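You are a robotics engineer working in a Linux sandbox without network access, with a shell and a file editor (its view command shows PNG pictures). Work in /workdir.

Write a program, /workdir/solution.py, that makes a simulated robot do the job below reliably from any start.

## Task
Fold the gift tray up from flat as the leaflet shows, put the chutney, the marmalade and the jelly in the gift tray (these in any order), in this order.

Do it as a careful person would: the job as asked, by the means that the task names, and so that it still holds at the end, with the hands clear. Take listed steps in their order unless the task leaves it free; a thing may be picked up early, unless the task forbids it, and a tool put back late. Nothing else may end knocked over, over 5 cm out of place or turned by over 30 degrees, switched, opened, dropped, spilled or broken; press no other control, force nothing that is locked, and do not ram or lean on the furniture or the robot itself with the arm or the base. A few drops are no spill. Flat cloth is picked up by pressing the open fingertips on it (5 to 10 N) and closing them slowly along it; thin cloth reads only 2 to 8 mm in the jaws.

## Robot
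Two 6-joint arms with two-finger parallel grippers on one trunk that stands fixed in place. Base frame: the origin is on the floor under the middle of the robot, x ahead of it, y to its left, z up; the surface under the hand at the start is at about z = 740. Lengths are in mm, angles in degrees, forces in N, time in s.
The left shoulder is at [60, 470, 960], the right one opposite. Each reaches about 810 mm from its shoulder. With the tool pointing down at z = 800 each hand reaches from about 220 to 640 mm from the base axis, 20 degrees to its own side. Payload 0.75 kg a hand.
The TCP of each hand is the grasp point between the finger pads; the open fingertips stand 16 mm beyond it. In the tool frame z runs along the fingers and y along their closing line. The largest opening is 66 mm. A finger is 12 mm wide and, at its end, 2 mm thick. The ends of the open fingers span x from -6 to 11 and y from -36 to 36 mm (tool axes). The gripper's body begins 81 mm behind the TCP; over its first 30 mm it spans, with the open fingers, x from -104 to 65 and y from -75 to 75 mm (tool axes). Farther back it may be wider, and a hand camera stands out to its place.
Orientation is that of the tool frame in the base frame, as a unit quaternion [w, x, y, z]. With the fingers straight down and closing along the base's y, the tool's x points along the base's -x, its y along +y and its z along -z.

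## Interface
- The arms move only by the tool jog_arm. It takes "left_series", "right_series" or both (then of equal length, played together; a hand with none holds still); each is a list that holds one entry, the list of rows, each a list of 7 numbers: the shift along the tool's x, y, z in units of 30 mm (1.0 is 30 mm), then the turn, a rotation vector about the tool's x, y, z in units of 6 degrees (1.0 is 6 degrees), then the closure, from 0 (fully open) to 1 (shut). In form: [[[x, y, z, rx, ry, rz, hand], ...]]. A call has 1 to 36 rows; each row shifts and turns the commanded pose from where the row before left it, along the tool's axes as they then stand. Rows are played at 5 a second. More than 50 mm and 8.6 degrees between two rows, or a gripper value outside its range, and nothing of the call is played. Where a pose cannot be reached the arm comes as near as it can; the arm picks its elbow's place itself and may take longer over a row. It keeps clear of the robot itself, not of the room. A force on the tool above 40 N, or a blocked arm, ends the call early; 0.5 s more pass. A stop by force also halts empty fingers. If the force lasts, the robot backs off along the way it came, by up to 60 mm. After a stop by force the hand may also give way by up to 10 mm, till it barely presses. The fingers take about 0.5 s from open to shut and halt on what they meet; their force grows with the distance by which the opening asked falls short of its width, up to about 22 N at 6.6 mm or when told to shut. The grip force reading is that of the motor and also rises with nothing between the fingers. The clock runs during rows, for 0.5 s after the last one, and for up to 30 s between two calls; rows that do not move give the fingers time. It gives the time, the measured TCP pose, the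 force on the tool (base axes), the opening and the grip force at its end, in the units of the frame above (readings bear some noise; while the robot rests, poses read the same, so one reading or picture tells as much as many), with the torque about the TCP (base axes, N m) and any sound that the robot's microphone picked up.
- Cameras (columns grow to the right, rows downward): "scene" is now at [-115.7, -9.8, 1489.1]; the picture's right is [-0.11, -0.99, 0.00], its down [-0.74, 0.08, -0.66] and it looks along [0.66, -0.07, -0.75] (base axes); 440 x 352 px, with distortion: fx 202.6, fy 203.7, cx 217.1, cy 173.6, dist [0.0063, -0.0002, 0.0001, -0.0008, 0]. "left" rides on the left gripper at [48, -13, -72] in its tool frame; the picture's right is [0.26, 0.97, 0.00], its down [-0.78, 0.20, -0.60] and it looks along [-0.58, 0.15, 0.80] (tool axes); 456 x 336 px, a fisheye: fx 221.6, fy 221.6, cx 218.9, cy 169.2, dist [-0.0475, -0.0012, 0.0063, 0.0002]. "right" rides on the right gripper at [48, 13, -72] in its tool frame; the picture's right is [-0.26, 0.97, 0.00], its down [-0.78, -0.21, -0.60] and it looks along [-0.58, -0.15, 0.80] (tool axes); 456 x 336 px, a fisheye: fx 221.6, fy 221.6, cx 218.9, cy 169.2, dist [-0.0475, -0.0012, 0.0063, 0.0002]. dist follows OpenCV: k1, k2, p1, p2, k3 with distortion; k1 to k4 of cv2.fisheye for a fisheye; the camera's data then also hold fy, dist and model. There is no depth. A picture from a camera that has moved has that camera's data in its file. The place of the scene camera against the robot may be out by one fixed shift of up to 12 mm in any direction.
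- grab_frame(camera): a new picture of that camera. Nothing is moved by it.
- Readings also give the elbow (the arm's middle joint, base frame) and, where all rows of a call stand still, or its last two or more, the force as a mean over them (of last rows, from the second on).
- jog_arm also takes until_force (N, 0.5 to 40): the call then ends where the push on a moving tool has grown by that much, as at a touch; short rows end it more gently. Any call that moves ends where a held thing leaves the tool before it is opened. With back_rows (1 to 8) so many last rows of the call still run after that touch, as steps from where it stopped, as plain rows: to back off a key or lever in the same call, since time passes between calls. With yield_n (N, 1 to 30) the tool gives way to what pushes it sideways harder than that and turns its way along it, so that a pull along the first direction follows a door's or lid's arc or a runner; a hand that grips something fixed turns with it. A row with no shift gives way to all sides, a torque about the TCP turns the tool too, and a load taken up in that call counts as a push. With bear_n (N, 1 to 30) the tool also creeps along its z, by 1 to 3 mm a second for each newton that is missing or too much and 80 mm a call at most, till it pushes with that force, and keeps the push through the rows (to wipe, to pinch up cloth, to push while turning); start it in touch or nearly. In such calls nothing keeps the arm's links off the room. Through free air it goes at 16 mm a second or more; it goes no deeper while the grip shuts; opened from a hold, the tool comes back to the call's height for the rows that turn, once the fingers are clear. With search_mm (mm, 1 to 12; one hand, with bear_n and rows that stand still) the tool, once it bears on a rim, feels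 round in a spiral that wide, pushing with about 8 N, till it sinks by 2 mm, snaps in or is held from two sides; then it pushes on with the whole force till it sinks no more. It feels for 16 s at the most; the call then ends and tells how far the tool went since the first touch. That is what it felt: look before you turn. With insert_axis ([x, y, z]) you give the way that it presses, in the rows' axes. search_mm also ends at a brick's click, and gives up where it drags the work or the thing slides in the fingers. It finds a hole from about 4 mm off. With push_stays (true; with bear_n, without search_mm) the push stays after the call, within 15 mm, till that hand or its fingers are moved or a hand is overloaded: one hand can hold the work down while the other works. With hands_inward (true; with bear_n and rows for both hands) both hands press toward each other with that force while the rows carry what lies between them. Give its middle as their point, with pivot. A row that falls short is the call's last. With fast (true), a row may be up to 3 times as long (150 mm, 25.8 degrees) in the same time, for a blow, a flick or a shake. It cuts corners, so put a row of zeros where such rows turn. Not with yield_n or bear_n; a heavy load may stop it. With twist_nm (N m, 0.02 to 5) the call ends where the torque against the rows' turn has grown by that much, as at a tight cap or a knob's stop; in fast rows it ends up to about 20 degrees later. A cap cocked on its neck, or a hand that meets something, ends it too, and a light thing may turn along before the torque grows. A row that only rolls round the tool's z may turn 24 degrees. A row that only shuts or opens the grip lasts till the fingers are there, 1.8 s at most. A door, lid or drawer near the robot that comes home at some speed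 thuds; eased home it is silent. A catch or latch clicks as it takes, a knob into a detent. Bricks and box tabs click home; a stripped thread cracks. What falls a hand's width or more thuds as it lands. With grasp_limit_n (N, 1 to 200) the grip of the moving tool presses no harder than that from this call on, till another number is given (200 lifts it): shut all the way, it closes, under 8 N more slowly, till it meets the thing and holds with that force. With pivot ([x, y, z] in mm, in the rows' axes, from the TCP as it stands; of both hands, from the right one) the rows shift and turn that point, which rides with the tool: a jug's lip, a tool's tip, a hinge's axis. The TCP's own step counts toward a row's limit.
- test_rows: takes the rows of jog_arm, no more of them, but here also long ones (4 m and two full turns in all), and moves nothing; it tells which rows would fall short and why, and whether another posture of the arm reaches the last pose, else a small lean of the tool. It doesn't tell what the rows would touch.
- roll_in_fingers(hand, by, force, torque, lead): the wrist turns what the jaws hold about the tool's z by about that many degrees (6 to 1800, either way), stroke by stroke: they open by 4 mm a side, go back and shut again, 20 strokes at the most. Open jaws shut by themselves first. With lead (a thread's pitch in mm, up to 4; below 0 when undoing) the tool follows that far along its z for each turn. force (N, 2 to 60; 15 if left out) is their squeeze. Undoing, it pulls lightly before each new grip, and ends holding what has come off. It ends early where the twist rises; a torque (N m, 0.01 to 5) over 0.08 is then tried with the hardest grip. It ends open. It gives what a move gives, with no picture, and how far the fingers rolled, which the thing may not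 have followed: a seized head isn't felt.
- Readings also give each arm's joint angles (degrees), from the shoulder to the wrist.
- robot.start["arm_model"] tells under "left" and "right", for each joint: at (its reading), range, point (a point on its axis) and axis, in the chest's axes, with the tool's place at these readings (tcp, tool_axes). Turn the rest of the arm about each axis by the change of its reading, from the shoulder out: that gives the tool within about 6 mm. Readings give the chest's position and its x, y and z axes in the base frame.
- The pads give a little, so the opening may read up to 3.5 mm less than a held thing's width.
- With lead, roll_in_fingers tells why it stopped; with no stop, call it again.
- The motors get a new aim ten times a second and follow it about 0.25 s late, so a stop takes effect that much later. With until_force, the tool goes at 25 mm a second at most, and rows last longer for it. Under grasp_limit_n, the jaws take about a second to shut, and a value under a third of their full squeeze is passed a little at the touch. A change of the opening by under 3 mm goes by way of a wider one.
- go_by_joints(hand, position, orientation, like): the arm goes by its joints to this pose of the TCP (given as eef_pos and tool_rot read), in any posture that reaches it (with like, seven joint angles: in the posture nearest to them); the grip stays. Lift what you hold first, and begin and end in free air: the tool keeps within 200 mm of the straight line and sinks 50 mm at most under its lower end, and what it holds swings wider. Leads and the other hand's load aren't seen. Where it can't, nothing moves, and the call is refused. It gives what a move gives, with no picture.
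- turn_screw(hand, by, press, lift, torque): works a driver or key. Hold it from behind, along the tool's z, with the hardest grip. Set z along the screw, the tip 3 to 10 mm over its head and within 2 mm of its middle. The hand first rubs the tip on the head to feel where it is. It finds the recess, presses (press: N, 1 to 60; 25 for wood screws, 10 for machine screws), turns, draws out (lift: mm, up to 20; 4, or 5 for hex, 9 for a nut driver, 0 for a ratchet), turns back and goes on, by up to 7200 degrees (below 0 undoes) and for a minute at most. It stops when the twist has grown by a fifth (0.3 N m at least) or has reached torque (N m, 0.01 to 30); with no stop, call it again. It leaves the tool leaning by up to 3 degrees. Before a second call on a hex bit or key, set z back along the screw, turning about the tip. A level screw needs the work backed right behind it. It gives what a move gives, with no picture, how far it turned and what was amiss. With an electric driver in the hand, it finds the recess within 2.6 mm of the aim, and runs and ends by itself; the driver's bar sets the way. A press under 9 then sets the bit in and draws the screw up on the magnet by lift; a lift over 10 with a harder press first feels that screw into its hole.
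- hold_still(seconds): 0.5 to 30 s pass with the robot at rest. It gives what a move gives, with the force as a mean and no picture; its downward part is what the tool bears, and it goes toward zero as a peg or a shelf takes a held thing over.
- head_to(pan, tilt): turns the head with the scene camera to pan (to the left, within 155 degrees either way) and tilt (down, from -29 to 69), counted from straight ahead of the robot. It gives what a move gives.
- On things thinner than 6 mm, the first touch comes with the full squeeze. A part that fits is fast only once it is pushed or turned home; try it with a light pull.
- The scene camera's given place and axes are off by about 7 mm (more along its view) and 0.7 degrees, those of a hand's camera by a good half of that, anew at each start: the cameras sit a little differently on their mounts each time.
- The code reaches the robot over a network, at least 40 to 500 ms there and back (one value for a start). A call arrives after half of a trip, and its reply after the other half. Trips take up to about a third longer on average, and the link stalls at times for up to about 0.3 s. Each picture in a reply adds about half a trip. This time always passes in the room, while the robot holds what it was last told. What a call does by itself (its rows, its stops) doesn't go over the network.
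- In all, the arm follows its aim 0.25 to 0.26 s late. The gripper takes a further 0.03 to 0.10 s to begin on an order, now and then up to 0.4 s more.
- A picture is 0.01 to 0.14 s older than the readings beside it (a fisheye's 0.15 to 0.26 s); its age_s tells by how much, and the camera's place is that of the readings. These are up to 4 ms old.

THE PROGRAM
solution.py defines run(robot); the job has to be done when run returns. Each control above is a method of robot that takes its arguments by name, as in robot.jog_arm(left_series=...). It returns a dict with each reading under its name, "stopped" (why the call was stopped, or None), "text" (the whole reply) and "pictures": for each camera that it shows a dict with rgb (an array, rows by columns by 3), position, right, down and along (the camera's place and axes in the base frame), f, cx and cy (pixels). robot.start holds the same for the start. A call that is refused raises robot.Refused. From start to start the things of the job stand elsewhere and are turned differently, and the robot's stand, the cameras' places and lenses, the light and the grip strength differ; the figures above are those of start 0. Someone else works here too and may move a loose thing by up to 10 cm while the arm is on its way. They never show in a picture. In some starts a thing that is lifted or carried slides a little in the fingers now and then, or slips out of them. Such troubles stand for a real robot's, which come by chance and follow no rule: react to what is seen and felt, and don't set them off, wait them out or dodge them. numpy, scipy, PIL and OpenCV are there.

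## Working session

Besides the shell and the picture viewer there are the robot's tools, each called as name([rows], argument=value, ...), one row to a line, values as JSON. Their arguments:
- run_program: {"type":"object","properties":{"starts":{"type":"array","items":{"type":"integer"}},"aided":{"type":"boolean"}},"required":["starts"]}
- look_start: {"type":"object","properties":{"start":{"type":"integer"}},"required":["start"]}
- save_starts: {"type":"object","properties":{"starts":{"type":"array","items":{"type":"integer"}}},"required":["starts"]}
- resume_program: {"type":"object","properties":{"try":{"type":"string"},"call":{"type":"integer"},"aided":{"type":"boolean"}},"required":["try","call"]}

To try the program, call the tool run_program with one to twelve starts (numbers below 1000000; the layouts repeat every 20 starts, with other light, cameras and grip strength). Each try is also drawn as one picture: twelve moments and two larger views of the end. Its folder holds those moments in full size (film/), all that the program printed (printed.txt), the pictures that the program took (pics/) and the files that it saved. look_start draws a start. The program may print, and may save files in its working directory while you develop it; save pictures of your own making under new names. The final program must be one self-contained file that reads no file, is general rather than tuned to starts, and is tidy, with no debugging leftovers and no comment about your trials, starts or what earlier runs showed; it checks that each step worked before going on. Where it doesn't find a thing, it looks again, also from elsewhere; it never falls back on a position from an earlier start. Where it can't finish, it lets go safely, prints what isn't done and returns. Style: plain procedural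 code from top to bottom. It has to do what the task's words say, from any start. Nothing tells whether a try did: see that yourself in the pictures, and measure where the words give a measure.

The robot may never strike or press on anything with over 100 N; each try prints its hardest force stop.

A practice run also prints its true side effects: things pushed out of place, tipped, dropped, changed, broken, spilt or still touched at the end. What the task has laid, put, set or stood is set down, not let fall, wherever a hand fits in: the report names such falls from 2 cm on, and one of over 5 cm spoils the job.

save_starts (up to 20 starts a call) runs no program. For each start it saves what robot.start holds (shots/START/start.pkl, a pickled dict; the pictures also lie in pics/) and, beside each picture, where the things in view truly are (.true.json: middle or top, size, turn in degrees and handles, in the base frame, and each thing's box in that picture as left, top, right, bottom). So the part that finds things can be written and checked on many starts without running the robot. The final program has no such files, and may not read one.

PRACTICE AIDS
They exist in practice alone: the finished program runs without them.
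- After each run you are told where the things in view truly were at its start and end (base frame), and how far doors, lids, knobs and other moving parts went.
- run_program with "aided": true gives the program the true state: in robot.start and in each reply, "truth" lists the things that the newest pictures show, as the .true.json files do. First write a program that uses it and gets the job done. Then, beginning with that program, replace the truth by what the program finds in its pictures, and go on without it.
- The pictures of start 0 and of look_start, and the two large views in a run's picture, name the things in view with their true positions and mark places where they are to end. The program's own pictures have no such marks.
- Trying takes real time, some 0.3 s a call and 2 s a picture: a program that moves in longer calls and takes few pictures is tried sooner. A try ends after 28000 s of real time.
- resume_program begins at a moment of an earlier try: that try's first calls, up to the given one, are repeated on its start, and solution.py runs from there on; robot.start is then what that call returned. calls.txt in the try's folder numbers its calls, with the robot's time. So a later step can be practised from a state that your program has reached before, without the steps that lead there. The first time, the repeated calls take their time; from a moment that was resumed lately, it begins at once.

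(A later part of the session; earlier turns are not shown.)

```bash
cd /workdir && cat src/c_cam.py src/d_model.py
```

```text
def camera_of(picture):
    axes = np.array([picture["right"], picture["down"], picture["along"]], float).T
    return np.array(picture["position"], float), Rotation.from_matrix(axes).as_matrix()


def to_pixels(picture, points):
    """Pixels of points given in the camera's axes."""
    k = picture["dist"]
    x, y, z = np.moveaxis(points, -1, 0)
    if picture["model"] == "fisheye":
        r = np.maximum(np.hypot(x, y), 1e-9)
        t = np.minimum(np.arctan2(r, z), 1.9)
        scale = t * (1 + k[0] * t ** 2 + k[1] * t ** 4 + k[2] * t ** 6 + k[3] * t ** 8) / r
        u, v = x * scale, y * scale
    else:
        x, y = x / np.maximum(z, 1), y / np.maximum(z, 1)
        r2 = np.minimum(x * x + y * y, 6)
        scale = 1 + k[0] * r2 + k[1] * r2 ** 2 + k[4] * r2 ** 3
        u = x * scale + 2 * k[2] * x * y + k[3] * (r2 + 2 * x * x)
        v = y * scale + 2 * k[3] * x * y + k[2] * (r2 + 2 * y * y)
    return np.stack([picture["f"] * u + picture["cx"], picture["fy"] * v + picture["cy"]], -1)


def project(picture, camera, points):
    return to_pixels(picture, (np.asarray(points, float) - camera[0]) @ camera[1])


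def rays(picture, pixels):
    """Unit rays of pixels, in the camera's axes."""
    K = np.array([[picture["f"], 0, picture["cx"]], [0, picture["fy"], picture["cy"]], [0, 0, 1]], float)
    undistort = cv2.fisheye.undistortPoints if picture["model"] == "fisheye" else cv2.undistortPoints
    flat = undistort(np.array(pixels, float).reshape(-1, 1, 2), K, np.array(picture["dist"], float)).reshape(-1, 2)
    d = np.c_[flat, np.ones(len(flat))]
    return d / np.linalg.norm(d, axis=1, keepdims=True)


def sample(image, pixels):
    pixels = np.asarray(pixels, np.float32)
    flat = pixels if pixels.ndim == 3 else pixels[None]
    values = cv2.remap(image, flat[..., 0], flat[..., 1], cv2.INTER_LINEAR)
    return values if pixels.ndim == 3 else values[0]


# The tray's axes: x across it, away from the robot; y along it, to the left; z up from the table.
HALF_WIDTH, HALF_LENGTH, EAR_CREASE = 59.0, 120.8, 117.3
WALL, RIM, INNER, CARD = 45.0, 6.8, 43.0, 3.0
END = ("outer", "rim", "inner")
CREASES = ([("wall", sx) for sx in SIGNS] + [("ear", sx, sy) for sx in SIGNS for sy in SIGNS]
           + [(name, sy) for sy in SIGNS for name in END])
SHAPES = {"floor": [(-59, -120.8), (59, -120.8), (59, 120.8), (-59, 120.8)],
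          "wall": [(0, -117.3), (45, -117.3), (45, 117.3), (0, 117.3)],
          "ear": [(0, 3), (48, 3), (51.5, 6.5), (51.5, 26), (29, 41.5), (0, 43.5)],
          "outer": [(0, -60.5), (45, -60.5), (45, 60.5), (0, 60.5)],
          "rim": [(0, -56.7), (6.8, -56.7), (6.8, 56.7), (0, 56.7)],
          "inner": [(0, -56.7), (43, -53.5), (43, -42.5), (45.7, -40.5), (45.7, -21.5), (43, -19.5),
                    (43, 19.5), (45.7, 21.5), (45.7, 40.5), (43, 42.5), (43, 53.5), (0, 56.7)]}
# The angles that a crease is looked for at; an end's three creases go together.
STATES = {"wall": [[a] for a in (0, 8, 16, 26, 38, 50, 62, 74, 85)],
          "outer": [[a, 0, 0] for a in (0, 10, 20, 35)] + [[50, rim, inner] for rim in (8, 30, 54) for inner in (5, 30, 55)] + [[90, 90, 90]]}


def panels(angles):
    """Origin, outward axis and axis along the crease of the floor and of each crease's panel."""
    found = {("floor",): (vec(0, 0, CARD / 2), vec(1, 0, 0), vec(0, 1, 0))}
    a = dict(zip(CREASES, np.radians(angles)))
    for sx in SIGNS:
        c, s = np.cos(a["wall", sx]), np.sin(a["wall", sx])
        origin, rise, inward = vec(sx * HALF_WIDTH, 0, CARD / 2), vec(sx * c, 0, s), vec(-sx * s, 0, c)
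        found["wall", sx] = origin, rise, vec(0, 1, 0)
        for sy in SIGNS:
            out = vec(0, sy, 0) * np.cos(a["ear", sx, sy]) + inward * np.sin(a["ear", sx, sy])
            found["ear", sx, sy] = origin + vec(0, sy * EAR_CREASE, 0), out, rise
    for sy in SIGNS:
        origin, turned = vec(0, sy * HALF_LENGTH, CARD / 2), 0.0
        for name, length in (("outer", WALL), ("rim", RIM), ("inner", INNER)):
            turned += a[name, sy]
            out = vec(0, sy * np.cos(turned), np.sin(turned))
            found[name, sy] = origin, out, vec(1, 0, 0)
            origin = origin + length * out
    return np.array([found[key] for key in [("floor",)] + CREASES])


def edge_marks(spacing, start):
    """Points along the panels' edges: panel number, place on the panel, outward normal, whether the edge is a crease."""
    marks = []
    for number, key in enumerate([("floor",)] + CREASES):
        shape = np.array(SHAPES[key[0]], float)
        for a, b in zip(shape, np.roll(shape, -1, 0)):
            n, d = max(1, int(np.linalg.norm(b - a) / spacing)), unit(b - a)
            crease = {"floor": True, "wall": d[1] < 0.5, "ear": d[1] < -0.99, "inner": d[1] < -0.99}.get(key[0], d[0] == 0)
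            marks += [(number, *(a + (b - a) * (i + start) / n), d[1], -d[0], crease) for i in range(n)]
    return np.array(marks)


MARKS, RINGS = edge_marks(4.5, 0.5), edge_marks(16, 0)


def mark_points(marks, angles):
    frames = panels(angles)[marks[:, 0].astype(int)]
    return frames[:, 0] + marks[:, 1:2] * frames[:, 1] + marks[:, 2:3] * frames[:, 2], frames


def silhouette(picture, camera, angles):
    mask = np.zeros(picture["rgb"].shape[:2], np.uint8)
    pixels = np.round(project(picture, camera, mark_points(RINGS, angles)[0]) * 8).astype(np.int32)
    for number in range(len(CREASES) + 1):
        cv2.fillPoly(mask, [pixels[RINGS[:, 0] == number]], 1, shift=3)
    return mask


def ramp(values, low, high):
    return np.clip((values - low) / (high - low), 0, 1)


def add_colours(picture):
    """Per pixel: brightness, redness and blueness against the wood, and how much it looks like card."""
    r, g, b = cv2.split(cv2.GaussianBlur(picture["rgb"].astype(np.float32), (0, 0), 0.8) + 3)
    light, red, blue = r / np.percentile(r, 88), np.log(r / g), np.log(b / g)
    wood = (light > 0.6) & (blue < -0.17) & (g < 250)
    wood_red, wood_blue = (np.median(red[wood]), np.median(blue[wood])) if wood.sum() > 2000 else (0.2, -0.27)
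    bluer = blue[(light > 0.6) & (blue > wood_blue + 0.1) & (g < 250)] - wood_blue
    full = np.clip(np.median(np.r_[bluer, 0.25]), 0.15, 0.25)
    pink = np.minimum(ramp(blue - wood_blue, 0, full), np.maximum(ramp(b, 222, 250), ramp(g, 256, 250)))
    pink *= 0.5 + 0.5 * np.maximum(ramp(red, 0.1, 0.15), ramp(r, 240, 252))
    glare = (pink > 0.25) & (g > 200) & (red < 0.5 * np.median(np.r_[red[(pink > 0.7) & (light > 0.6)], 0]) - 0.03)
    light[glare & (picture["model"] == "fisheye")] = 0.35
    picture.update(light=light, shade=np.log(g + 17), red=(red - wood_red) / (4 * full), blue=(blue - wood_blue) / (4 * full), pink=pink.astype(np.float32),
                   card=(2 * ramp(pink, 0.35, 0.75) - 1) * (cv2.erode(light, np.ones((3, 3))) > 0.4))
    return picture


def agreement(picture, camera, angles):
    """Pixels of card that the model covers, less the other pixels that it covers."""
    return float(picture["card"][silhouette(picture, camera, angles) > 0].sum())


def search_place(picture, camera, angles, steps):
    """Slide and spin the camera over the model till they agree best."""
    best = agreement(picture, camera, angles)
    for step in steps:
        for _ in range(6):
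            pivot = vec(*np.clip(camera[0][:2], -60, 60), 0)
            tries = [(camera[0] + step * vec(x, y, 0), camera[1]) for x in (-1, 0, 1) for y in (-1, 0, 1) if x or y]
            tries += [(pivot + R @ (camera[0] - pivot), R @ camera[1]) for R in (rot("z", s * step / 2.5) for s in SIGNS)]
            scores = [agreement(picture, other, angles) for other in tries]
            if max(scores) <= best:
                break
            best, camera = max(scores), tries[np.argmax(scores)]
    return camera


def search_creases(picture, camera, angles, creases):
    """Change a crease's state where another one, with its own best camera place, agrees clearly better."""
    for key in [key for key in creases if key[0] in STATES]:
        first = CREASES.index(key)
        tries = [np.r_[angles[:first], state, angles[first + len(state):]] for state in STATES[key[0]]]
        best = max(((search_place(picture, camera, other, (8, 4, 2)), other) for other in tries), key=lambda pair: agreement(picture, *pair))
        if agreement(picture, *best) > 1.003 * agreement(picture, camera, angles):
            camera, angles = best
    return camera, angles


def measure_ear(picture, camera, angles, key):
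    """An ear stands before other card, so its angle is told by the shading at its edges."""
    number = CREASES.index(key)
    marks = MARKS[(MARKS[:, 0] == number + 1) & (MARKS[:, 5] == 0) & (MARKS[:, 2] > 8)]
    edges = np.minimum(cv2.morphologyEx(picture["shade"], cv2.MORPH_GRADIENT, np.ones((5, 5))), 0.4)
    lit = np.float32(cv2.erode(cv2.dilate(picture["light"], np.ones((5, 5))), np.ones((11, 11))) > 0.33)

    def contrast(a):
        pixels = project(picture, camera, mark_points(marks, np.r_[angles[:number], a, angles[number + 1:]])[0])
        return sample(edges * lit, pixels).sum() / (sample(lit, pixels).sum() + 3) * (1.2 if a > 70 else 1)

    return max((-36, -20, 0, 20, 45, 80, 85, 90), key=contrast)


def outline_matches(picture, camera, angles, reach):
    """Where the card's outline is seen near where the model puts it."""
    points, frames = mark_points(MARKS, angles)
    pixels = project(picture, camera, points)
    along = project(picture, camera, points + 0.5 * (MARKS[:, 3:4] * frames[:, 2] - MARKS[:, 4:5] * frames[:, 1])) - pixels
    normals = along[:, ::-1] * [1, -1] / np.maximum(np.linalg.norm(along, axis=1, keepdims=True), 1e-6)
    outward = project(picture, camera, points + 0.5 * (MARKS[:, 3:4] * frames[:, 1] + MARKS[:, 4:5] * frames[:, 2])) - pixels
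    normals *= np.where(np.sum(normals * outward, 1) < 0, -1, 1)[:, None]
    across = np.cross(frames[:, 1], frames[:, 2])
    lifted = project(picture, camera, points + CARD / 2 * across) - pixels
    # A cut edge isn't pink, so there the outline is that of the face turned to the camera.
    face = np.sign(np.where(MARKS[:, 5], np.sum(lifted * normals, 1), np.sum(across * (camera[0] - points), 1)))
    pixels = pixels + face[:, None] * lifted
    mask = silhouette(picture, camera, angles).astype(np.float32)
    free = np.all([sample(mask, pixels + beyond) < 0.2 for beyond in (2.5 * normals, 5 * normals, 2.5 * normals + 8 * outward)], 0)
    steps = np.arange(-reach - 4, reach + 5)
    lines = pixels[:, None] + steps[None, :, None] * normals[:, None]
    lit = cv2.erode(sample(picture["light"], lines), np.ones((1, 9), np.uint8)) > 0.4
    drop = cv2.filter2D(sample(picture["pink"], lines), -1, vec(0.2, 0.4, 0.4, 0, -0.4, -0.4, -0.2)[None])
    score = np.where(lit & (np.abs(steps) <= reach), drop * (1 - 0.3 * np.abs(steps) / reach), 0)
    best = np.clip(np.argmax(score, 1), 1, len(steps) - 2)
    before, peak, after = [drop[np.arange(len(best)), best + i] for i in (-1, 0, 1)]
    offset = steps[best] + np.clip(0.5 * (after - before) / np.maximum(2 * peak - before - after, 1e-3), -1, 1)
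    seen = free & (score.max(1) > 0.25)
    return {"marks": MARKS[seen], "face": face[seen], "normals": normals[seen], "visible": np.sum(seen | free & lit[:, reach + 4]),
            "pixels": (pixels + offset[:, None] * normals)[seen]}


def outline_errors(picture, camera, angles, found):
    points, frames = mark_points(found["marks"], angles)
    points = points + CARD / 2 * found["face"][:, None] * np.cross(frames[:, 1], frames[:, 2])
    return np.sum((project(picture, camera, points) - found["pixels"]) * found["normals"], 1)


def fit_outline(picture, camera, angles, doubt, reaches):
    """Camera pose (tray axes) and crease angles that lay the model on the picture; doubt: how far each may be off."""
    def unpack(x):
        x = x * doubt
        return (camera[0] + x[:3], from_rotvec(np.radians(x[3:6])) @ camera[1]), angles + x[6:]

    x = np.zeros(len(doubt))
    for reach in reaches:
        found = outline_matches(picture, *unpack(x), reach)
        for _ in range(3):
            error = outline_errors(picture, *unpack(x), found)
            J = np.array([(outline_errors(picture, *unpack(x + 0.01 * e), found) - error) / 0.01 if d else 0 * error
                          for e, d in zip(np.eye(len(x)), doubt)]).T
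            weight = 1 / (1 + (error / (0.3 * reach)) ** 2) / (0.3 * reach) ** 2
            x = x - np.linalg.solve(J.T @ (J * weight[:, None]) + np.eye(len(x)), J.T @ (weight * error) + x)
    good = np.sum(np.abs(outline_errors(picture, *unpack(x), found)) < 1.5)
    return {"camera": unpack(x)[0], "angles": unpack(x)[1], "good": good, "share": good / max(found["visible"], 1)}
```

```bash
cd /workdir && cat src/e_look.py src/f_hands.py
```

```text
TABLE = 740.0
JAR_RADIUS, LID_RADIUS, JAR_HEIGHT = 23.5, 22.3, 62.0
JARS = ("chutney", "marmalade", "jelly")
FINGER_EDGE = np.array([[-16.7, 33, -60.2], [-5, 33, 0], [4.9, 32.7, 0], [13.7, 52, -43.2]])


def at(x, y, z):
    """A point given in the tray's axes."""
    return world["origin"] + world["axes"] @ vec(x, y, z)


def facing(spin, lean_x=0.0, lean_y=0.0):
    """Tool axes: spun about the vertical, the body leaning toward the tray's x and y."""
    return world["axes"] @ rot("y", lean_x) @ rot("x", -lean_y) @ rot("z", spin) @ DOWN


def in_tray(point):
    return (point - world["origin"]) @ world["axes"]


def angle(*key):
    return world["angles"][CREASES.index(key)]


def expect(key, *angles):
    first = CREASES.index(key)
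    world["angles"][first:first + len(angles)] = angles


def yaw_of(R):
    return np.degrees(np.arctan2(R[1, 0] - R[0, 1], R[0, 0] + R[1, 1]))


def grab(camera):
    return add_colours(world["robot"].grab_frame(camera=camera)["pictures"][camera])


def calibrate_camera(hand, picture):
    """The camera's pose on the gripper, from where the open fingers show in its picture."""
    tip, R = reading(hand)
    place, axes = camera_of(picture)
    camera = (R.T @ (place - tip), R.T @ axes)
    points, ways = [], []
    for sy in SIGNS:
        edge = FINGER_EDGE * [1, sy, 1]
        for a, b, n in zip(edge, edge[1:], (20, 8, 20)):
            points += [a + (b - a) * (i + 1) / (n + 1) for i in range(n)]
            ways += [sy * unit(b - a)] * n
    points = np.array(points)
    along = project(picture, camera, points + ways) - project(picture, camera, points)
    normals = along[:, ::-1] * [1, -1] / np.linalg.norm(along, axis=1, keepdims=True)
    best = np.zeros(3)
    for step, blur in ((2, 3), (0.6, 1.5), (0.15, 0.8)):
        light = cv2.GaussianBlur(np.clip(picture["light"], 0.25, 0.7), (0, 0), blur)
        shifts = best + step * np.mgrid[-6:7, -6:7, -6:7].reshape(3, -1).T
        pixels = project(picture, camera, points - shifts[:, None])
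        contrast = sample(light, pixels + (blur + 0.7) * normals) - sample(light, pixels - (blur + 0.7) * normals)
        best = shifts[np.argmax(contrast.mean(1))]
    arms[hand]["camera"] = (camera[0] + best, camera[1])


def hand_camera(hand):
    tip, R = true_pose(hand)
    return tip + R @ arms[hand]["camera"][0], R @ arms[hand]["camera"][1]


def hide_jars(picture, camera, feet):
    """Leave the jars out of what the picture tells about the card."""
    ring = [(JAR_RADIUS + 6) * rot("z", a)[0] + z * UP for a in range(0, 360, 20) for z in (0, JAR_HEIGHT + 4)]
    for foot in feet:
        seen = (foot + ring - camera[0]) @ camera[1]
        if seen[:, 2].min() > 0:
            hull = cv2.convexHull(to_pixels(picture, seen).astype(np.int32))
            for layer in ("light", "card"):
                cv2.fillConvexPoly(picture[layer], hull, 0)


def look(hand, creases=(), close=False):
    """Find the tray with a hand's camera: its place, its creases' angles, and the hand's true height and lean."""
    arm, picture = arms[hand], grab(hand)
    if not close:
        height, *lean = np.median(arm["errors"], 0)
        correct(hand, height * UP, from_rotvec(lean))
    place, axes = hand_camera(hand)
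    hide_jars(picture, (place, axes), world["jars"].values())
    camera, angles = (in_tray(place), world["axes"].T @ axes), world["angles"]
    known = 1 / min(len(arm["errors"]) ** 2, 10)
    doubt = vec(4, 4, 1, 0.2, 0.2, 0.5) if close else vec(10, 10, 10 * known, 3 * known, 3 * known, 3)

    def fit_from(camera, start):
        loose = [0 if key[0] != "wall" and a > 70 else 12 if key in creases else 0 if abs(a) < 3 else 1.5 for key, a in zip(CREASES, start)]
        fit = fit_outline(picture, camera, start, np.r_[doubt, loose], (20, 12, 8, 5, 3, 3)[close:])
        return {**fit, "merit": fit["good"] * fit["share"] ** 2 * (1 if start is angles else 0.85)}

    guesses = [(camera, angles)]
    if not close:
        guesses.append((search_place(picture, camera, angles, (16, 8, 4, 2)), angles))
    if creases:
        guesses.append(search_creases(picture, *guesses[-1], 2 * creases))
    fit = max((fit_from(*guess) for guess in guesses), key=lambda fit: fit["merit"])
    if fit["good"] < 30 or fit["share"] < 0.6:
        raise Trouble(f"the {hand} camera doesn't make out the tray")
    R = fit["camera"][1] @ arm["camera"][1].T
    tip = fit["camera"][0] - R @ arm["camera"][0]
    read_tip, read_R = reading(hand)
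    axes = rot("z", yaw_of(read_R @ R.T))
    shift, twist = (TABLE + tip[2] - read_tip[2]) * UP, axes @ R @ read_R.T
    world.update(origin=read_tip + shift - axes @ tip, axes=axes, angles=fit["angles"])
    for key in creases:
        if key[0] == "ear":
            expect(key, measure_ear(picture, fit["camera"], fit["angles"], key))
    arm["errors"] = [np.r_[shift[2], to_rotvec(twist)]] + [error for error in arm["errors"] if error.any()]
    correct(hand, shift, twist)
    return fit


def from_above(picture, camera, image, xs, ys, z):
    """A layer of the picture, laid on a level plane: rows by x, columns by y."""
    grid = np.stack(np.meshgrid(xs, ys, [z], indexing="ij"), -1)[:, :, 0]
    return sample(image, project(picture, camera, grid))


def find_tray(picture):
    """The tray's origin and axes in a picture of the scene camera, or None."""
    place, axes = camera_of(picture)
    xs, ys = np.arange(200, 760, 4.0), np.arange(-560, 560, 4.0)
    card = cv2.morphologyEx((from_above(picture, (place, axes), picture["card"], xs, ys, TABLE) > 0).astype(np.uint8), cv2.MORPH_OPEN, np.ones((5, 5)))
    _, labels, stats, _ = cv2.connectedComponentsWithStats(card)
    guesses = [(world["origin"], world["axes"])] if "origin" in world else []
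    for label in 1 + np.argsort(-stats[1:, cv2.CC_STAT_AREA])[:3]:
        i, j = np.nonzero(labels == label)
        along = np.linalg.eigh(np.cov(i, j))[1][:, 1]
        guesses.append((vec(xs[i].mean(), ys[j].mean(), TABLE), rot("z", np.degrees(np.arctan2(along[1], along[0])) % 180 - 90)))
    if not guesses:
        return None
    camera = max((search_place(picture, ((place - origin) @ R, R.T @ axes), world["angles"], (16, 8, 4)) for origin, R in guesses),
                 key=lambda camera: agreement(picture, camera, world["angles"]))
    camera = fit_outline(picture, camera, world["angles"], np.r_[40, 40, 6, 0.5, 0.5, 4, np.zeros(len(CREASES))], (5, 3, 3))["camera"]
    if agreement(picture, camera, world["angles"]) < 0.4 * max(silhouette(picture, camera, world["angles"]).sum(), 1000):
        return None
    sights = (vec([0, 100, 0], [0, -100, 0]) - camera[0]) @ camera[1] @ axes.T
    left, right = place + sights * (TABLE - place[2]) / sights[:, 2:]
    return (left + right) / 2, rot("z", np.degrees(np.arctan2(right[0] - left[0], left[1] - right[1])))


def find_table_edge(picture):
    """How far ahead the table begins: the first dark line on the way from the tray to the robot."""
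    xs = np.arange(world["origin"][0], 190, -2.0)
    light = from_above(picture, camera_of(picture), picture["light"], xs, np.arange(-280, 280, 8.0), TABLE) + 0.02
    fall = np.median(light[6:] / light[:-6], axis=1)
    first = np.argmax(np.r_[fall[:-1] < 0.85, True])
    return xs[first + np.argmin(fall[first:first + 6]) + 3]


def lid_colour(picture, name):
    red, blue = picture["red"], picture["blue"]
    likeness = {"chutney": ramp(red, 0.3, 0.55) * ramp(blue, 0.0, 0.15) * ramp(blue - 0.4 * red, 0.45, 0.3),
                "marmalade": ramp(red, 0.08, 0.3) * ramp(blue, 0.2, 0.1) * ramp(red + 0.6 * blue, 0.62, 0.47),
                "jelly": ramp(blue - 0.25 * picture["light"], 0.16, 0.3) * ramp(blue - red, 0.03, 0.15) * ramp(red, -0.1, 0.0)}[name]
    return (likeness * ramp(picture["light"], 0.2, 0.3)).astype(np.float32)


def find_lid(picture, camera, name, xs, ys):
    """Where on a grid a disc of the lid's colour stands out most, and how well."""
    colour = from_above(picture, camera, lid_colour(picture, name), xs, ys, TABLE + JAR_HEIGHT)
    n = int(45 / (xs[1] - xs[0]))
    x, y = np.mgrid[-n:n + 1, -n:n + 1] * (xs[1] - xs[0])
    spots = [np.hypot(x, y) < LID_RADIUS] + [np.hypot(x - 37 * np.cos(a), y - 37 * np.sin(a)) < 8 for a in np.arange(12) * np.pi / 6]
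    disc, *ring = [cv2.filter2D(colour, -1, spot / spot.sum()) for spot in spots]
    score = disc - np.maximum(np.mean(ring, 0), np.minimum(ring[:6], ring[6:]).max(0))
    i, j = np.unravel_index(np.argmax(score), score.shape)
    return vec(xs[i], ys[j], TABLE), score[i, j]


def fit_lid(picture, camera, foot):
    """Lay the lid's rim on the picture's colour edges; gives the jar's foot and the share of the rim that is seen."""
    image = np.log(cv2.GaussianBlur(picture["rgb"].astype(np.float32), (0, 0), 0.9) + 20)
    ways = np.array([rot("z", a)[0] for a in range(0, 360, 8)])
    weight = np.where(ways @ (camera[0] - foot) < JAR_RADIUS, 1, 0.3)
    for step, blur in ((2.0, 2.0), (0.6, 1.2)):
        feet = foot + step * np.mgrid[-6:7, -6:7, -3:4].reshape(3, -1).T
        inside, outside = [sample(image, project(picture, camera, feet[:, None] + JAR_HEIGHT * UP + (LID_RADIUS + s * blur) * ways)) for s in SIGNS]
        contrast = np.linalg.norm(inside - outside, axis=2)
        best = np.argmax(np.sqrt(np.minimum(contrast, 0.8)) @ weight)
        foot = feet[best]
    return foot, (contrast[best] > 0.1) @ weight / weight.sum()


def look_at_jar(hand, name):
    """Find a jar with a hand's camera; gives how far it is from where it was thought to be."""
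    picture, camera, near = grab(hand), hand_camera(hand), world["jars"][name]
    foot, score = find_lid(picture, camera, name, near[0] + np.arange(-120, 121, 2.0), near[1] + np.arange(-120, 121, 2.0))
    foot, share = fit_lid(picture, camera, foot)
    if score < 0.15 or share < 0.5:
        raise Trouble(f"the {hand} camera doesn't see the {name}")
    world["jars"][name] = vec(foot[0], foot[1], TABLE)
    correct(hand, arms[hand]["shift"] + (TABLE - foot[2]) * UP, arms[hand]["twist"])
    return np.linalg.norm(world["jars"][name] - near)


def find_jars(picture):
    feet, camera = {}, camera_of(picture)
    for name in ("jelly", "chutney", "marmalade"):
        foot, score = find_lid(picture, camera, name, np.arange(world["edge"] - 15, 760, 3.0), np.arange(-620, 620, 3.0))
        if score > 0.4:
            feet[name] = foot + 7 * unit((foot - camera[0]) * [1, 1, 0])
            hide_jars(picture, camera, [feet[name]])
    return feet


def survey():
    """Find the tray and the jars with the scene camera, turning the head if one is missing."""
    for head in (None, (0, 52), (25, 48), (-25, 48)):
        if head:
            note(world["robot"].head_to(pan=head[0], tilt=head[1]))
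        picture = grab("scene")
        origin, axes = find_tray(picture) or (None, None)
        if origin is None:
            continue
        if "origin" not in world or np.linalg.norm(origin - world["origin"]) > 35 or abs(yaw_of(axes.T @ world["axes"])) > 8:
            world.update(origin=origin, axes=axes)
        world.setdefault("edge", find_table_edge(picture))
        feet = find_jars(picture)
        if len(feet) == len(JARS):
            world["jars"] = {name: foot + world["origin"] - origin for name, foot in feet.items()}
            return
    raise Trouble("the tray or a jar is not to be seen")


def route(hand, tip, R):
    """The legs to a pose with open fingers, by way of a height that clears the jars and the wrist's mid-range."""
    here, here_R = arms[hand]["goal"]
    start, end = [vec(point[0], point[1], max(point[2], TABLE + 105)) for point in (here, tip)]
    halfway = [to((start + end) / 2, DOWN, 66)] if abs(yaw_of(R @ DOWN) - yaw_of(here_R @ DOWN)) > 120 else []
    return [to(push=0 * UP, rows=3 if arms[hand]["push"].any() else 1), to(start, step=15),
            *halfway, to(end, R, 66), to(tip, step=15), to(rows=2)]


def route_aside(hand):
    return route(hand, vec(300, 430 * SIDE[hand], 960), DOWN)


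def hover(hand, tip, R):
    """Go to a pose over the tray and find the tray from there."""
    origin, axes = world["origin"], world["axes"]
    move(hand, *route(hand, tip, R))
    look(hand)
    if np.linalg.norm(world["origin"] - origin) > 45 or abs(yaw_of(axes.T @ world["axes"])) > 12:
        raise Trouble("the tray has been moved")


def touch(hand, tip, force):
    """Lower the fingertips on what lies at this point, take that for their true height, and press."""
    move(hand, to(tip + 3 * UP, step=4), to(tip - 2 * UP, push=-6 * UP, rows=4), to())
    above = true_pose(hand)[0][2] - tip[2]
    if above > 12:
        raise Trouble(f"something is under the {hand} hand")
    if above > -5:
        correct(hand, arms[hand]["shift"] - above * UP, arms[hand]["twist"])
        rest_at(hand, tip)
    move(hand, to(tip, push=-force * UP, rows=2))


def hold(hand, x, y, force, lean_x=0, lean_y=30):
    """Press the card to the table with closed fingers."""
    R = within_reach(hand, at(x, y, 0), rot("y", lean_x) @ rot("x", -lean_y * SIDE[hand]) @ DOWN)
    hover(hand, at(x, y, 75), R)
    move(hand, to(at(x, y, 60), within_reach(hand, at(x, y, 0), R), 0, rows=3), to(at(x, y, 15), step=12))
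    touch(hand, at(x, y, CARD), force)


def over_end(hand):
    """The pose over the hand's end of the tray from which its camera sees all of the card."""
    return at(0, 190 * SIDE[hand], 85), facing(-90 * SIDE[hand])


def inspect(hand, creases=()):
    """Let the tray go and measure these creases."""
    move_both({hand: route(hand, *over_end(hand)), OTHER[hand]: route_aside(OTHER[hand])})
    look(hand, creases)


def let_go():
    """After a mishap: ease off, open the fingers unless one would be driven into the table, and rise."""
    for hand in HANDS:
        take_stock(hand)
        if abs(arms[hand]["goal"][1][2, 1]) < 0.3 or width(hand) > 30:
            jaws(hand, 66)
    for hand in sorted(HANDS, key=width, reverse=True):
        move(hand, *route(hand, *arms[hand]["goal"])[:2])
```

```bash
cd /workdir && cat src/g_jars.py src/h_room.py
```

```text
def grip_point(foot, R):
    return foot + 46 * UP + 12 * R[:, 2]


def others(name):
    return [foot for other, foot in world["jars"].items() if other != name]


def apart(a, b):
    return np.linalg.norm((a - b)[:2])


def wall_distance(point):
    """How far a point is from the line of the tray's walls, seen from above; below zero inside."""
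    beyond = np.abs(in_tray(point)[:2]) - [61, 116]
    return np.linalg.norm(np.maximum(beyond, 0)) + min(beyond.max(), 0)


def walls_up():
    return max(angle("wall", sx) for sx in SIGNS) > 30


def best_grip(hand, name, foot, lean):
    """Cost and tool axes of the best spin for holding a jar here: in reach, the fingers and the camera clear."""
    x, y, _ = foot - shoulder(hand)
    grips = []
    for spin in range(-75, 76, 15):
        R = rot("z", np.degrees(np.arctan2(y, x)) + spin) @ rot("y", -lean) @ DOWN
        fingers = [foot + 38 * s * R[:, 1] for s in SIGNS]
        low_parts = fingers + [grip_point(foot, R) + R @ vec(55, 0, -90)] * (lean > 25)
        gaps = [apart(part, other) - JAR_RADIUS - 12 for part in low_parts for other in others(name)]
        gaps += [abs(wall_distance(finger)) - 8 for finger in fingers if walls_up()]
        roll, pitch = inverse(hand, grip_point(foot, R), R)[3:5]
        spare = min(spare_reach(hand, grip_point(foot, R), R), pitch - 8, 105 - abs(roll))
        grips.append((abs(spin) / 10 + 2 * max(0, 15 - min(gaps)) + max(0, 35 - spare) / 5 + 1000 * (spare < 10), R))
    return min(grips, key=lambda grip: grip[0])


def plan_carry(name, spot):
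    """The hand, and its axes at the jar and at the spot, for moving a jar upright; None if out of reach."""
    plans = []
    for hand in HANDS:
        for lean in range(0, 50, 5):
            (cost, R), (spot_cost, spot_R) = [best_grip(hand, name, foot, lean) for foot in (world["jars"][name], spot)]
            plans.append((cost + spot_cost + abs(lean - 15) / 5, hand, R, spot_R))
    cost, *plan = min(plans, key=lambda plan: plan[0])
    return plan if cost < 1000 else None


def check_grip(hand, name):
    if not 38 < width(hand) < 53:
        raise Trouble(f"the {name} is not in the {hand} hand")


def pick_up(hand, name, R):
    move(hand, *route(hand, grip_point(world["jars"][name], R) + 55 * UP, R))
    look_at_jar(hand, name)
    for _ in range(4):
        tip = grip_point(world["jars"][name], R)
        if spare_reach(hand, tip, R) < 3:
            raise Trouble(f"the {name} has been moved")
        move(hand, to(tip + 42 * UP, step=15), to(rows=2))
        settle(hand, within=2)
        if look_at_jar(hand, name) < 6:
            break
    tip = grip_point(world["jars"][name], R)
    move(hand, to(tip + 36 * UP, rows=2), to(tip, step=8), to())
    jaws(hand, 0)
    check_grip(hand, name)


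def carry(hand, name, spot, R):
    """Carry the held jar to over a spot, no higher than what is in its way calls for."""
    tip, start_R = arms[hand]["goal"]
    start = tip - grip_point(0, start_R)
    parts = np.linspace(0, 1, 2 + int(apart(start, spot) / 18))
    feet = [(start + t * (spot - start)) * [1, 1, 0] + TABLE * UP for t in parts]
    turns = [start_R @ from_rotvec(t * to_rotvec(start_R.T @ R)) for t in parts]
    heights = []
    for foot, turn in zip(feet, turns):
        near_jar = any(apart(foot + s * turn[:, 1], other) < 57 for s in (-24, 0, 24) for other in others(name))
        near_wall = walls_up() and wall_distance(foot) < (50 if len(world["seated"]) == 2 else 150)
        heights.append(max(26, 68 * near_wall, 85 * near_jar))
    heights = [max(h - 1.2 * apart(foot, other) for h, other in zip(heights, feet)) for foot in feet]
    move(hand, *[to(grip_point(foot + h * UP, turn), turn, step=22) for foot, turn, h in zip(feet, turns, heights)], to(rows=2))
    check_grip(hand, name)
    world["jars"][name] = feet[-1] + heights[-1] * UP


def set_down(hand, name, spot):
    """Lower the held jar till it is felt to stand, and let it go; tells whether the spot was free."""
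    tip, R = arms[hand]["goal"]
    down = grip_point(spot, R)
    move(hand, to(vec(down[0], down[1], tip[2]), step=12), to(down + 22 * UP, step=8))
    if true_pose(hand)[0][2] > down[2] + 36:
        move(hand, to(tip, step=12))
        return False
    step = np.clip(apart(spot, shoulder(hand)) ** 2 / 35000, 3.5, 8)
    for height in np.arange(22 - step, -17, -step):
        before = true_pose(hand)[0][2]
        move(hand, to(down + height * UP, step=4))
        check_grip(hand, name)
        if before - true_pose(hand)[0][2] < 0.55 * step:
            break
    rest_at(hand, vec(down[0], down[1], true_pose(hand)[0][2]))
    move(hand, to(), to(gap=66, rows=3), to(rows=2), to(down + 48 * UP, step=12), to(rows=2))
    world["jars"][name] = vec(spot[0], spot[1], TABLE)
    return True


def move_jar(name, spot, into_tray=False):
    """Stand a jar on a spot, or else back where it stood."""
    plan = plan_carry(name, spot)
    if not plan:
        raise Trouble(f"the {name} is out of reach")
    hand, R, spot_R = plan
    slot = in_tray(spot)
    pick_up(hand, name, R)
    home = world["jars"][name]
    carry(hand, name, spot, spot_R)
    try:
        for _ in range(3 * into_tray):
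            look(hand)
            spot = at(*slot)
            if apart(spot, world["jars"][name]) < 20:
                break
            carry(hand, name, spot, spot_R)
        stands = set_down(hand, name, spot)
    except Trouble:
        check_grip(hand, name)
        take_stock(hand)
        stands = False
    if not stands:
        carry(hand, name, home, R)
        set_down(hand, name, home)
        raise Trouble(f"the {name} found no place to stand")
    look_at_jar(hand, name)


def is_packed(name):
    return wall_distance(world["jars"][name]) < -12


def pack(name, y):
    """Stand a jar in the tray, at this place along it or as near as the other jars allow."""
    def merit(spot):
        return 5 * min([56] + [apart(spot, other) for other in others(name)]) - apart(spot, at(0, y, 0))

    if not is_packed(name):
        move_jar(name, max((at(across, along, CARD) for across in (0, -16, 16) for along in range(-72, 73, 6)), key=merit), into_tray=True)
    return is_packed(name)


def work_place():
    """Where both hands reach all of the card, and all of it lies on the table."""
    x = np.clip(world["edge"] + 122, 390, 430)
    return vec(x, 0.6 * (x - 390) + 5, TABLE)


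def is_in_place():
    return apart(world["origin"], work_place()) < 25 and abs(yaw_of(world["axes"])) < 9


def slide_poses(origin, yaw):
    """The tray's poses on its way to the work place."""
    steps = 2 + int(max(apart(origin, work_place()) / 7, abs(yaw) / 2.5))
    return [(origin + t * (work_place() - origin), rot("z", (1 - t) * yaw)) for t in np.linspace(0, 1, steps)]


def is_in_the_way(foot, margin=0):
    """Whether the card or the hands would meet a jar here, in sliding the tray or in folding it."""
    poses = [(world["origin"], world["axes"])] if is_in_place() else slide_poses(world["origin"], yaw_of(world["axes"]))
    zones = [(poses[-1], (189, 252)), (poses[-1], (64, 304))] + [(pose, size) for pose in poses for size in ((150, 215), (106, 264))]
    return any(np.all(np.abs((foot - origin) @ axes)[:2] < vec(*size) + margin) for (origin, axes), size in zones)


def park(name):
    """Stand a jar on the nearest free spot beside the work place."""
    feet = world["jars"]
    ys = [-345, 345] + [foot[1] for foot in feet.values()]
    spots = [vec(x, y, TABLE) for x in np.arange(max(world["edge"] + 50, 280), 570, 15) for y in np.arange(min(ys), max(ys) + 1, 15) if abs(y) > 240]
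    for spot in sorted(spots, key=lambda spot: apart(spot, feet[name]) + max(0, 350 - spot[0])):
        if all(apart(spot, other) > 90 for other in others(name)) and not is_in_the_way(spot, 25) and plan_carry(name, spot):
            return move_jar(name, spot)
    raise Trouble(f"there is no free place for the {name}")


def slide_tray():
    """Press on the card with both hands and slide it to the work place."""
    spots, views = {}, []
    for hand in HANDS:
        spots[hand] = vec(0, SIDE[hand] * (60 if walls_up() else np.clip(100 - SIDE[hand] * world["origin"][1], 90, 190)), 0)
        hold(hand, 0, spots[hand][1], 9, lean_y=17)
        views.append(np.r_[world["origin"], yaw_of(world["axes"])])
    *origin, yaw = np.mean(views, 0)
    poses, paths, ends = slide_poses(vec(*origin), yaw), {}, {}
    for hand in HANDS:
        tips = np.array([place + axes @ spots[hand] for place, axes in poses])
        tips += arms[hand]["goal"][0] - tips[0]
        upright = rot("x", -17 * SIDE[hand]) @ DOWN
        paths[hand] = [to(tip, within_reach(hand, tip, upright), push=-9 * UP + 1.5 * unit(tip - last)) for last, tip in zip(tips, tips[1:])]
        ends[hand] = tips[-1]
    for _ in range(4):
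        move_both({hand: paths[hand] + [to()] for hand in HANDS})
        short = {hand: (ends[hand] - true_pose(hand)[0]) * [1, 1, 0] for hand in HANDS}
        stretch = (short["left"] - short["right"]) * [0, 0.5, 0]
        short = {hand: short[hand] - SIDE[hand] * stretch for hand in HANDS}
        if max(np.linalg.norm(left) for left in short.values()) < 4:
            break
        paths = {hand: [to(arms[hand]["goal"][0] + short[hand], step=5)] for hand in HANDS}
    for hand in HANDS:
        rest_at(hand, vec(*true_pose(hand)[0][:2], ends[hand][2]))
    move_both({hand: [to(push=-9 * UP, rows=2)] for hand in HANDS})
    world.update(origin=work_place(), axes=np.eye(3))
    inspect("left")


def look_round():
    move_both({hand: route_aside(hand) for hand in HANDS})
    survey()


def make_room():
    """Clear the jars out of the way and bring the tray to the work place."""
    for _ in range(8):
        blocking = [name for name in JARS if is_in_the_way(world["jars"][name])]
        if blocking:
            park(max(blocking, key=lambda name: abs(world["jars"][name][1])))
        elif is_in_place():
            return
        else:
            slide_tray()
            look_round()
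    raise Trouble("there is no room to fold the tray")
```

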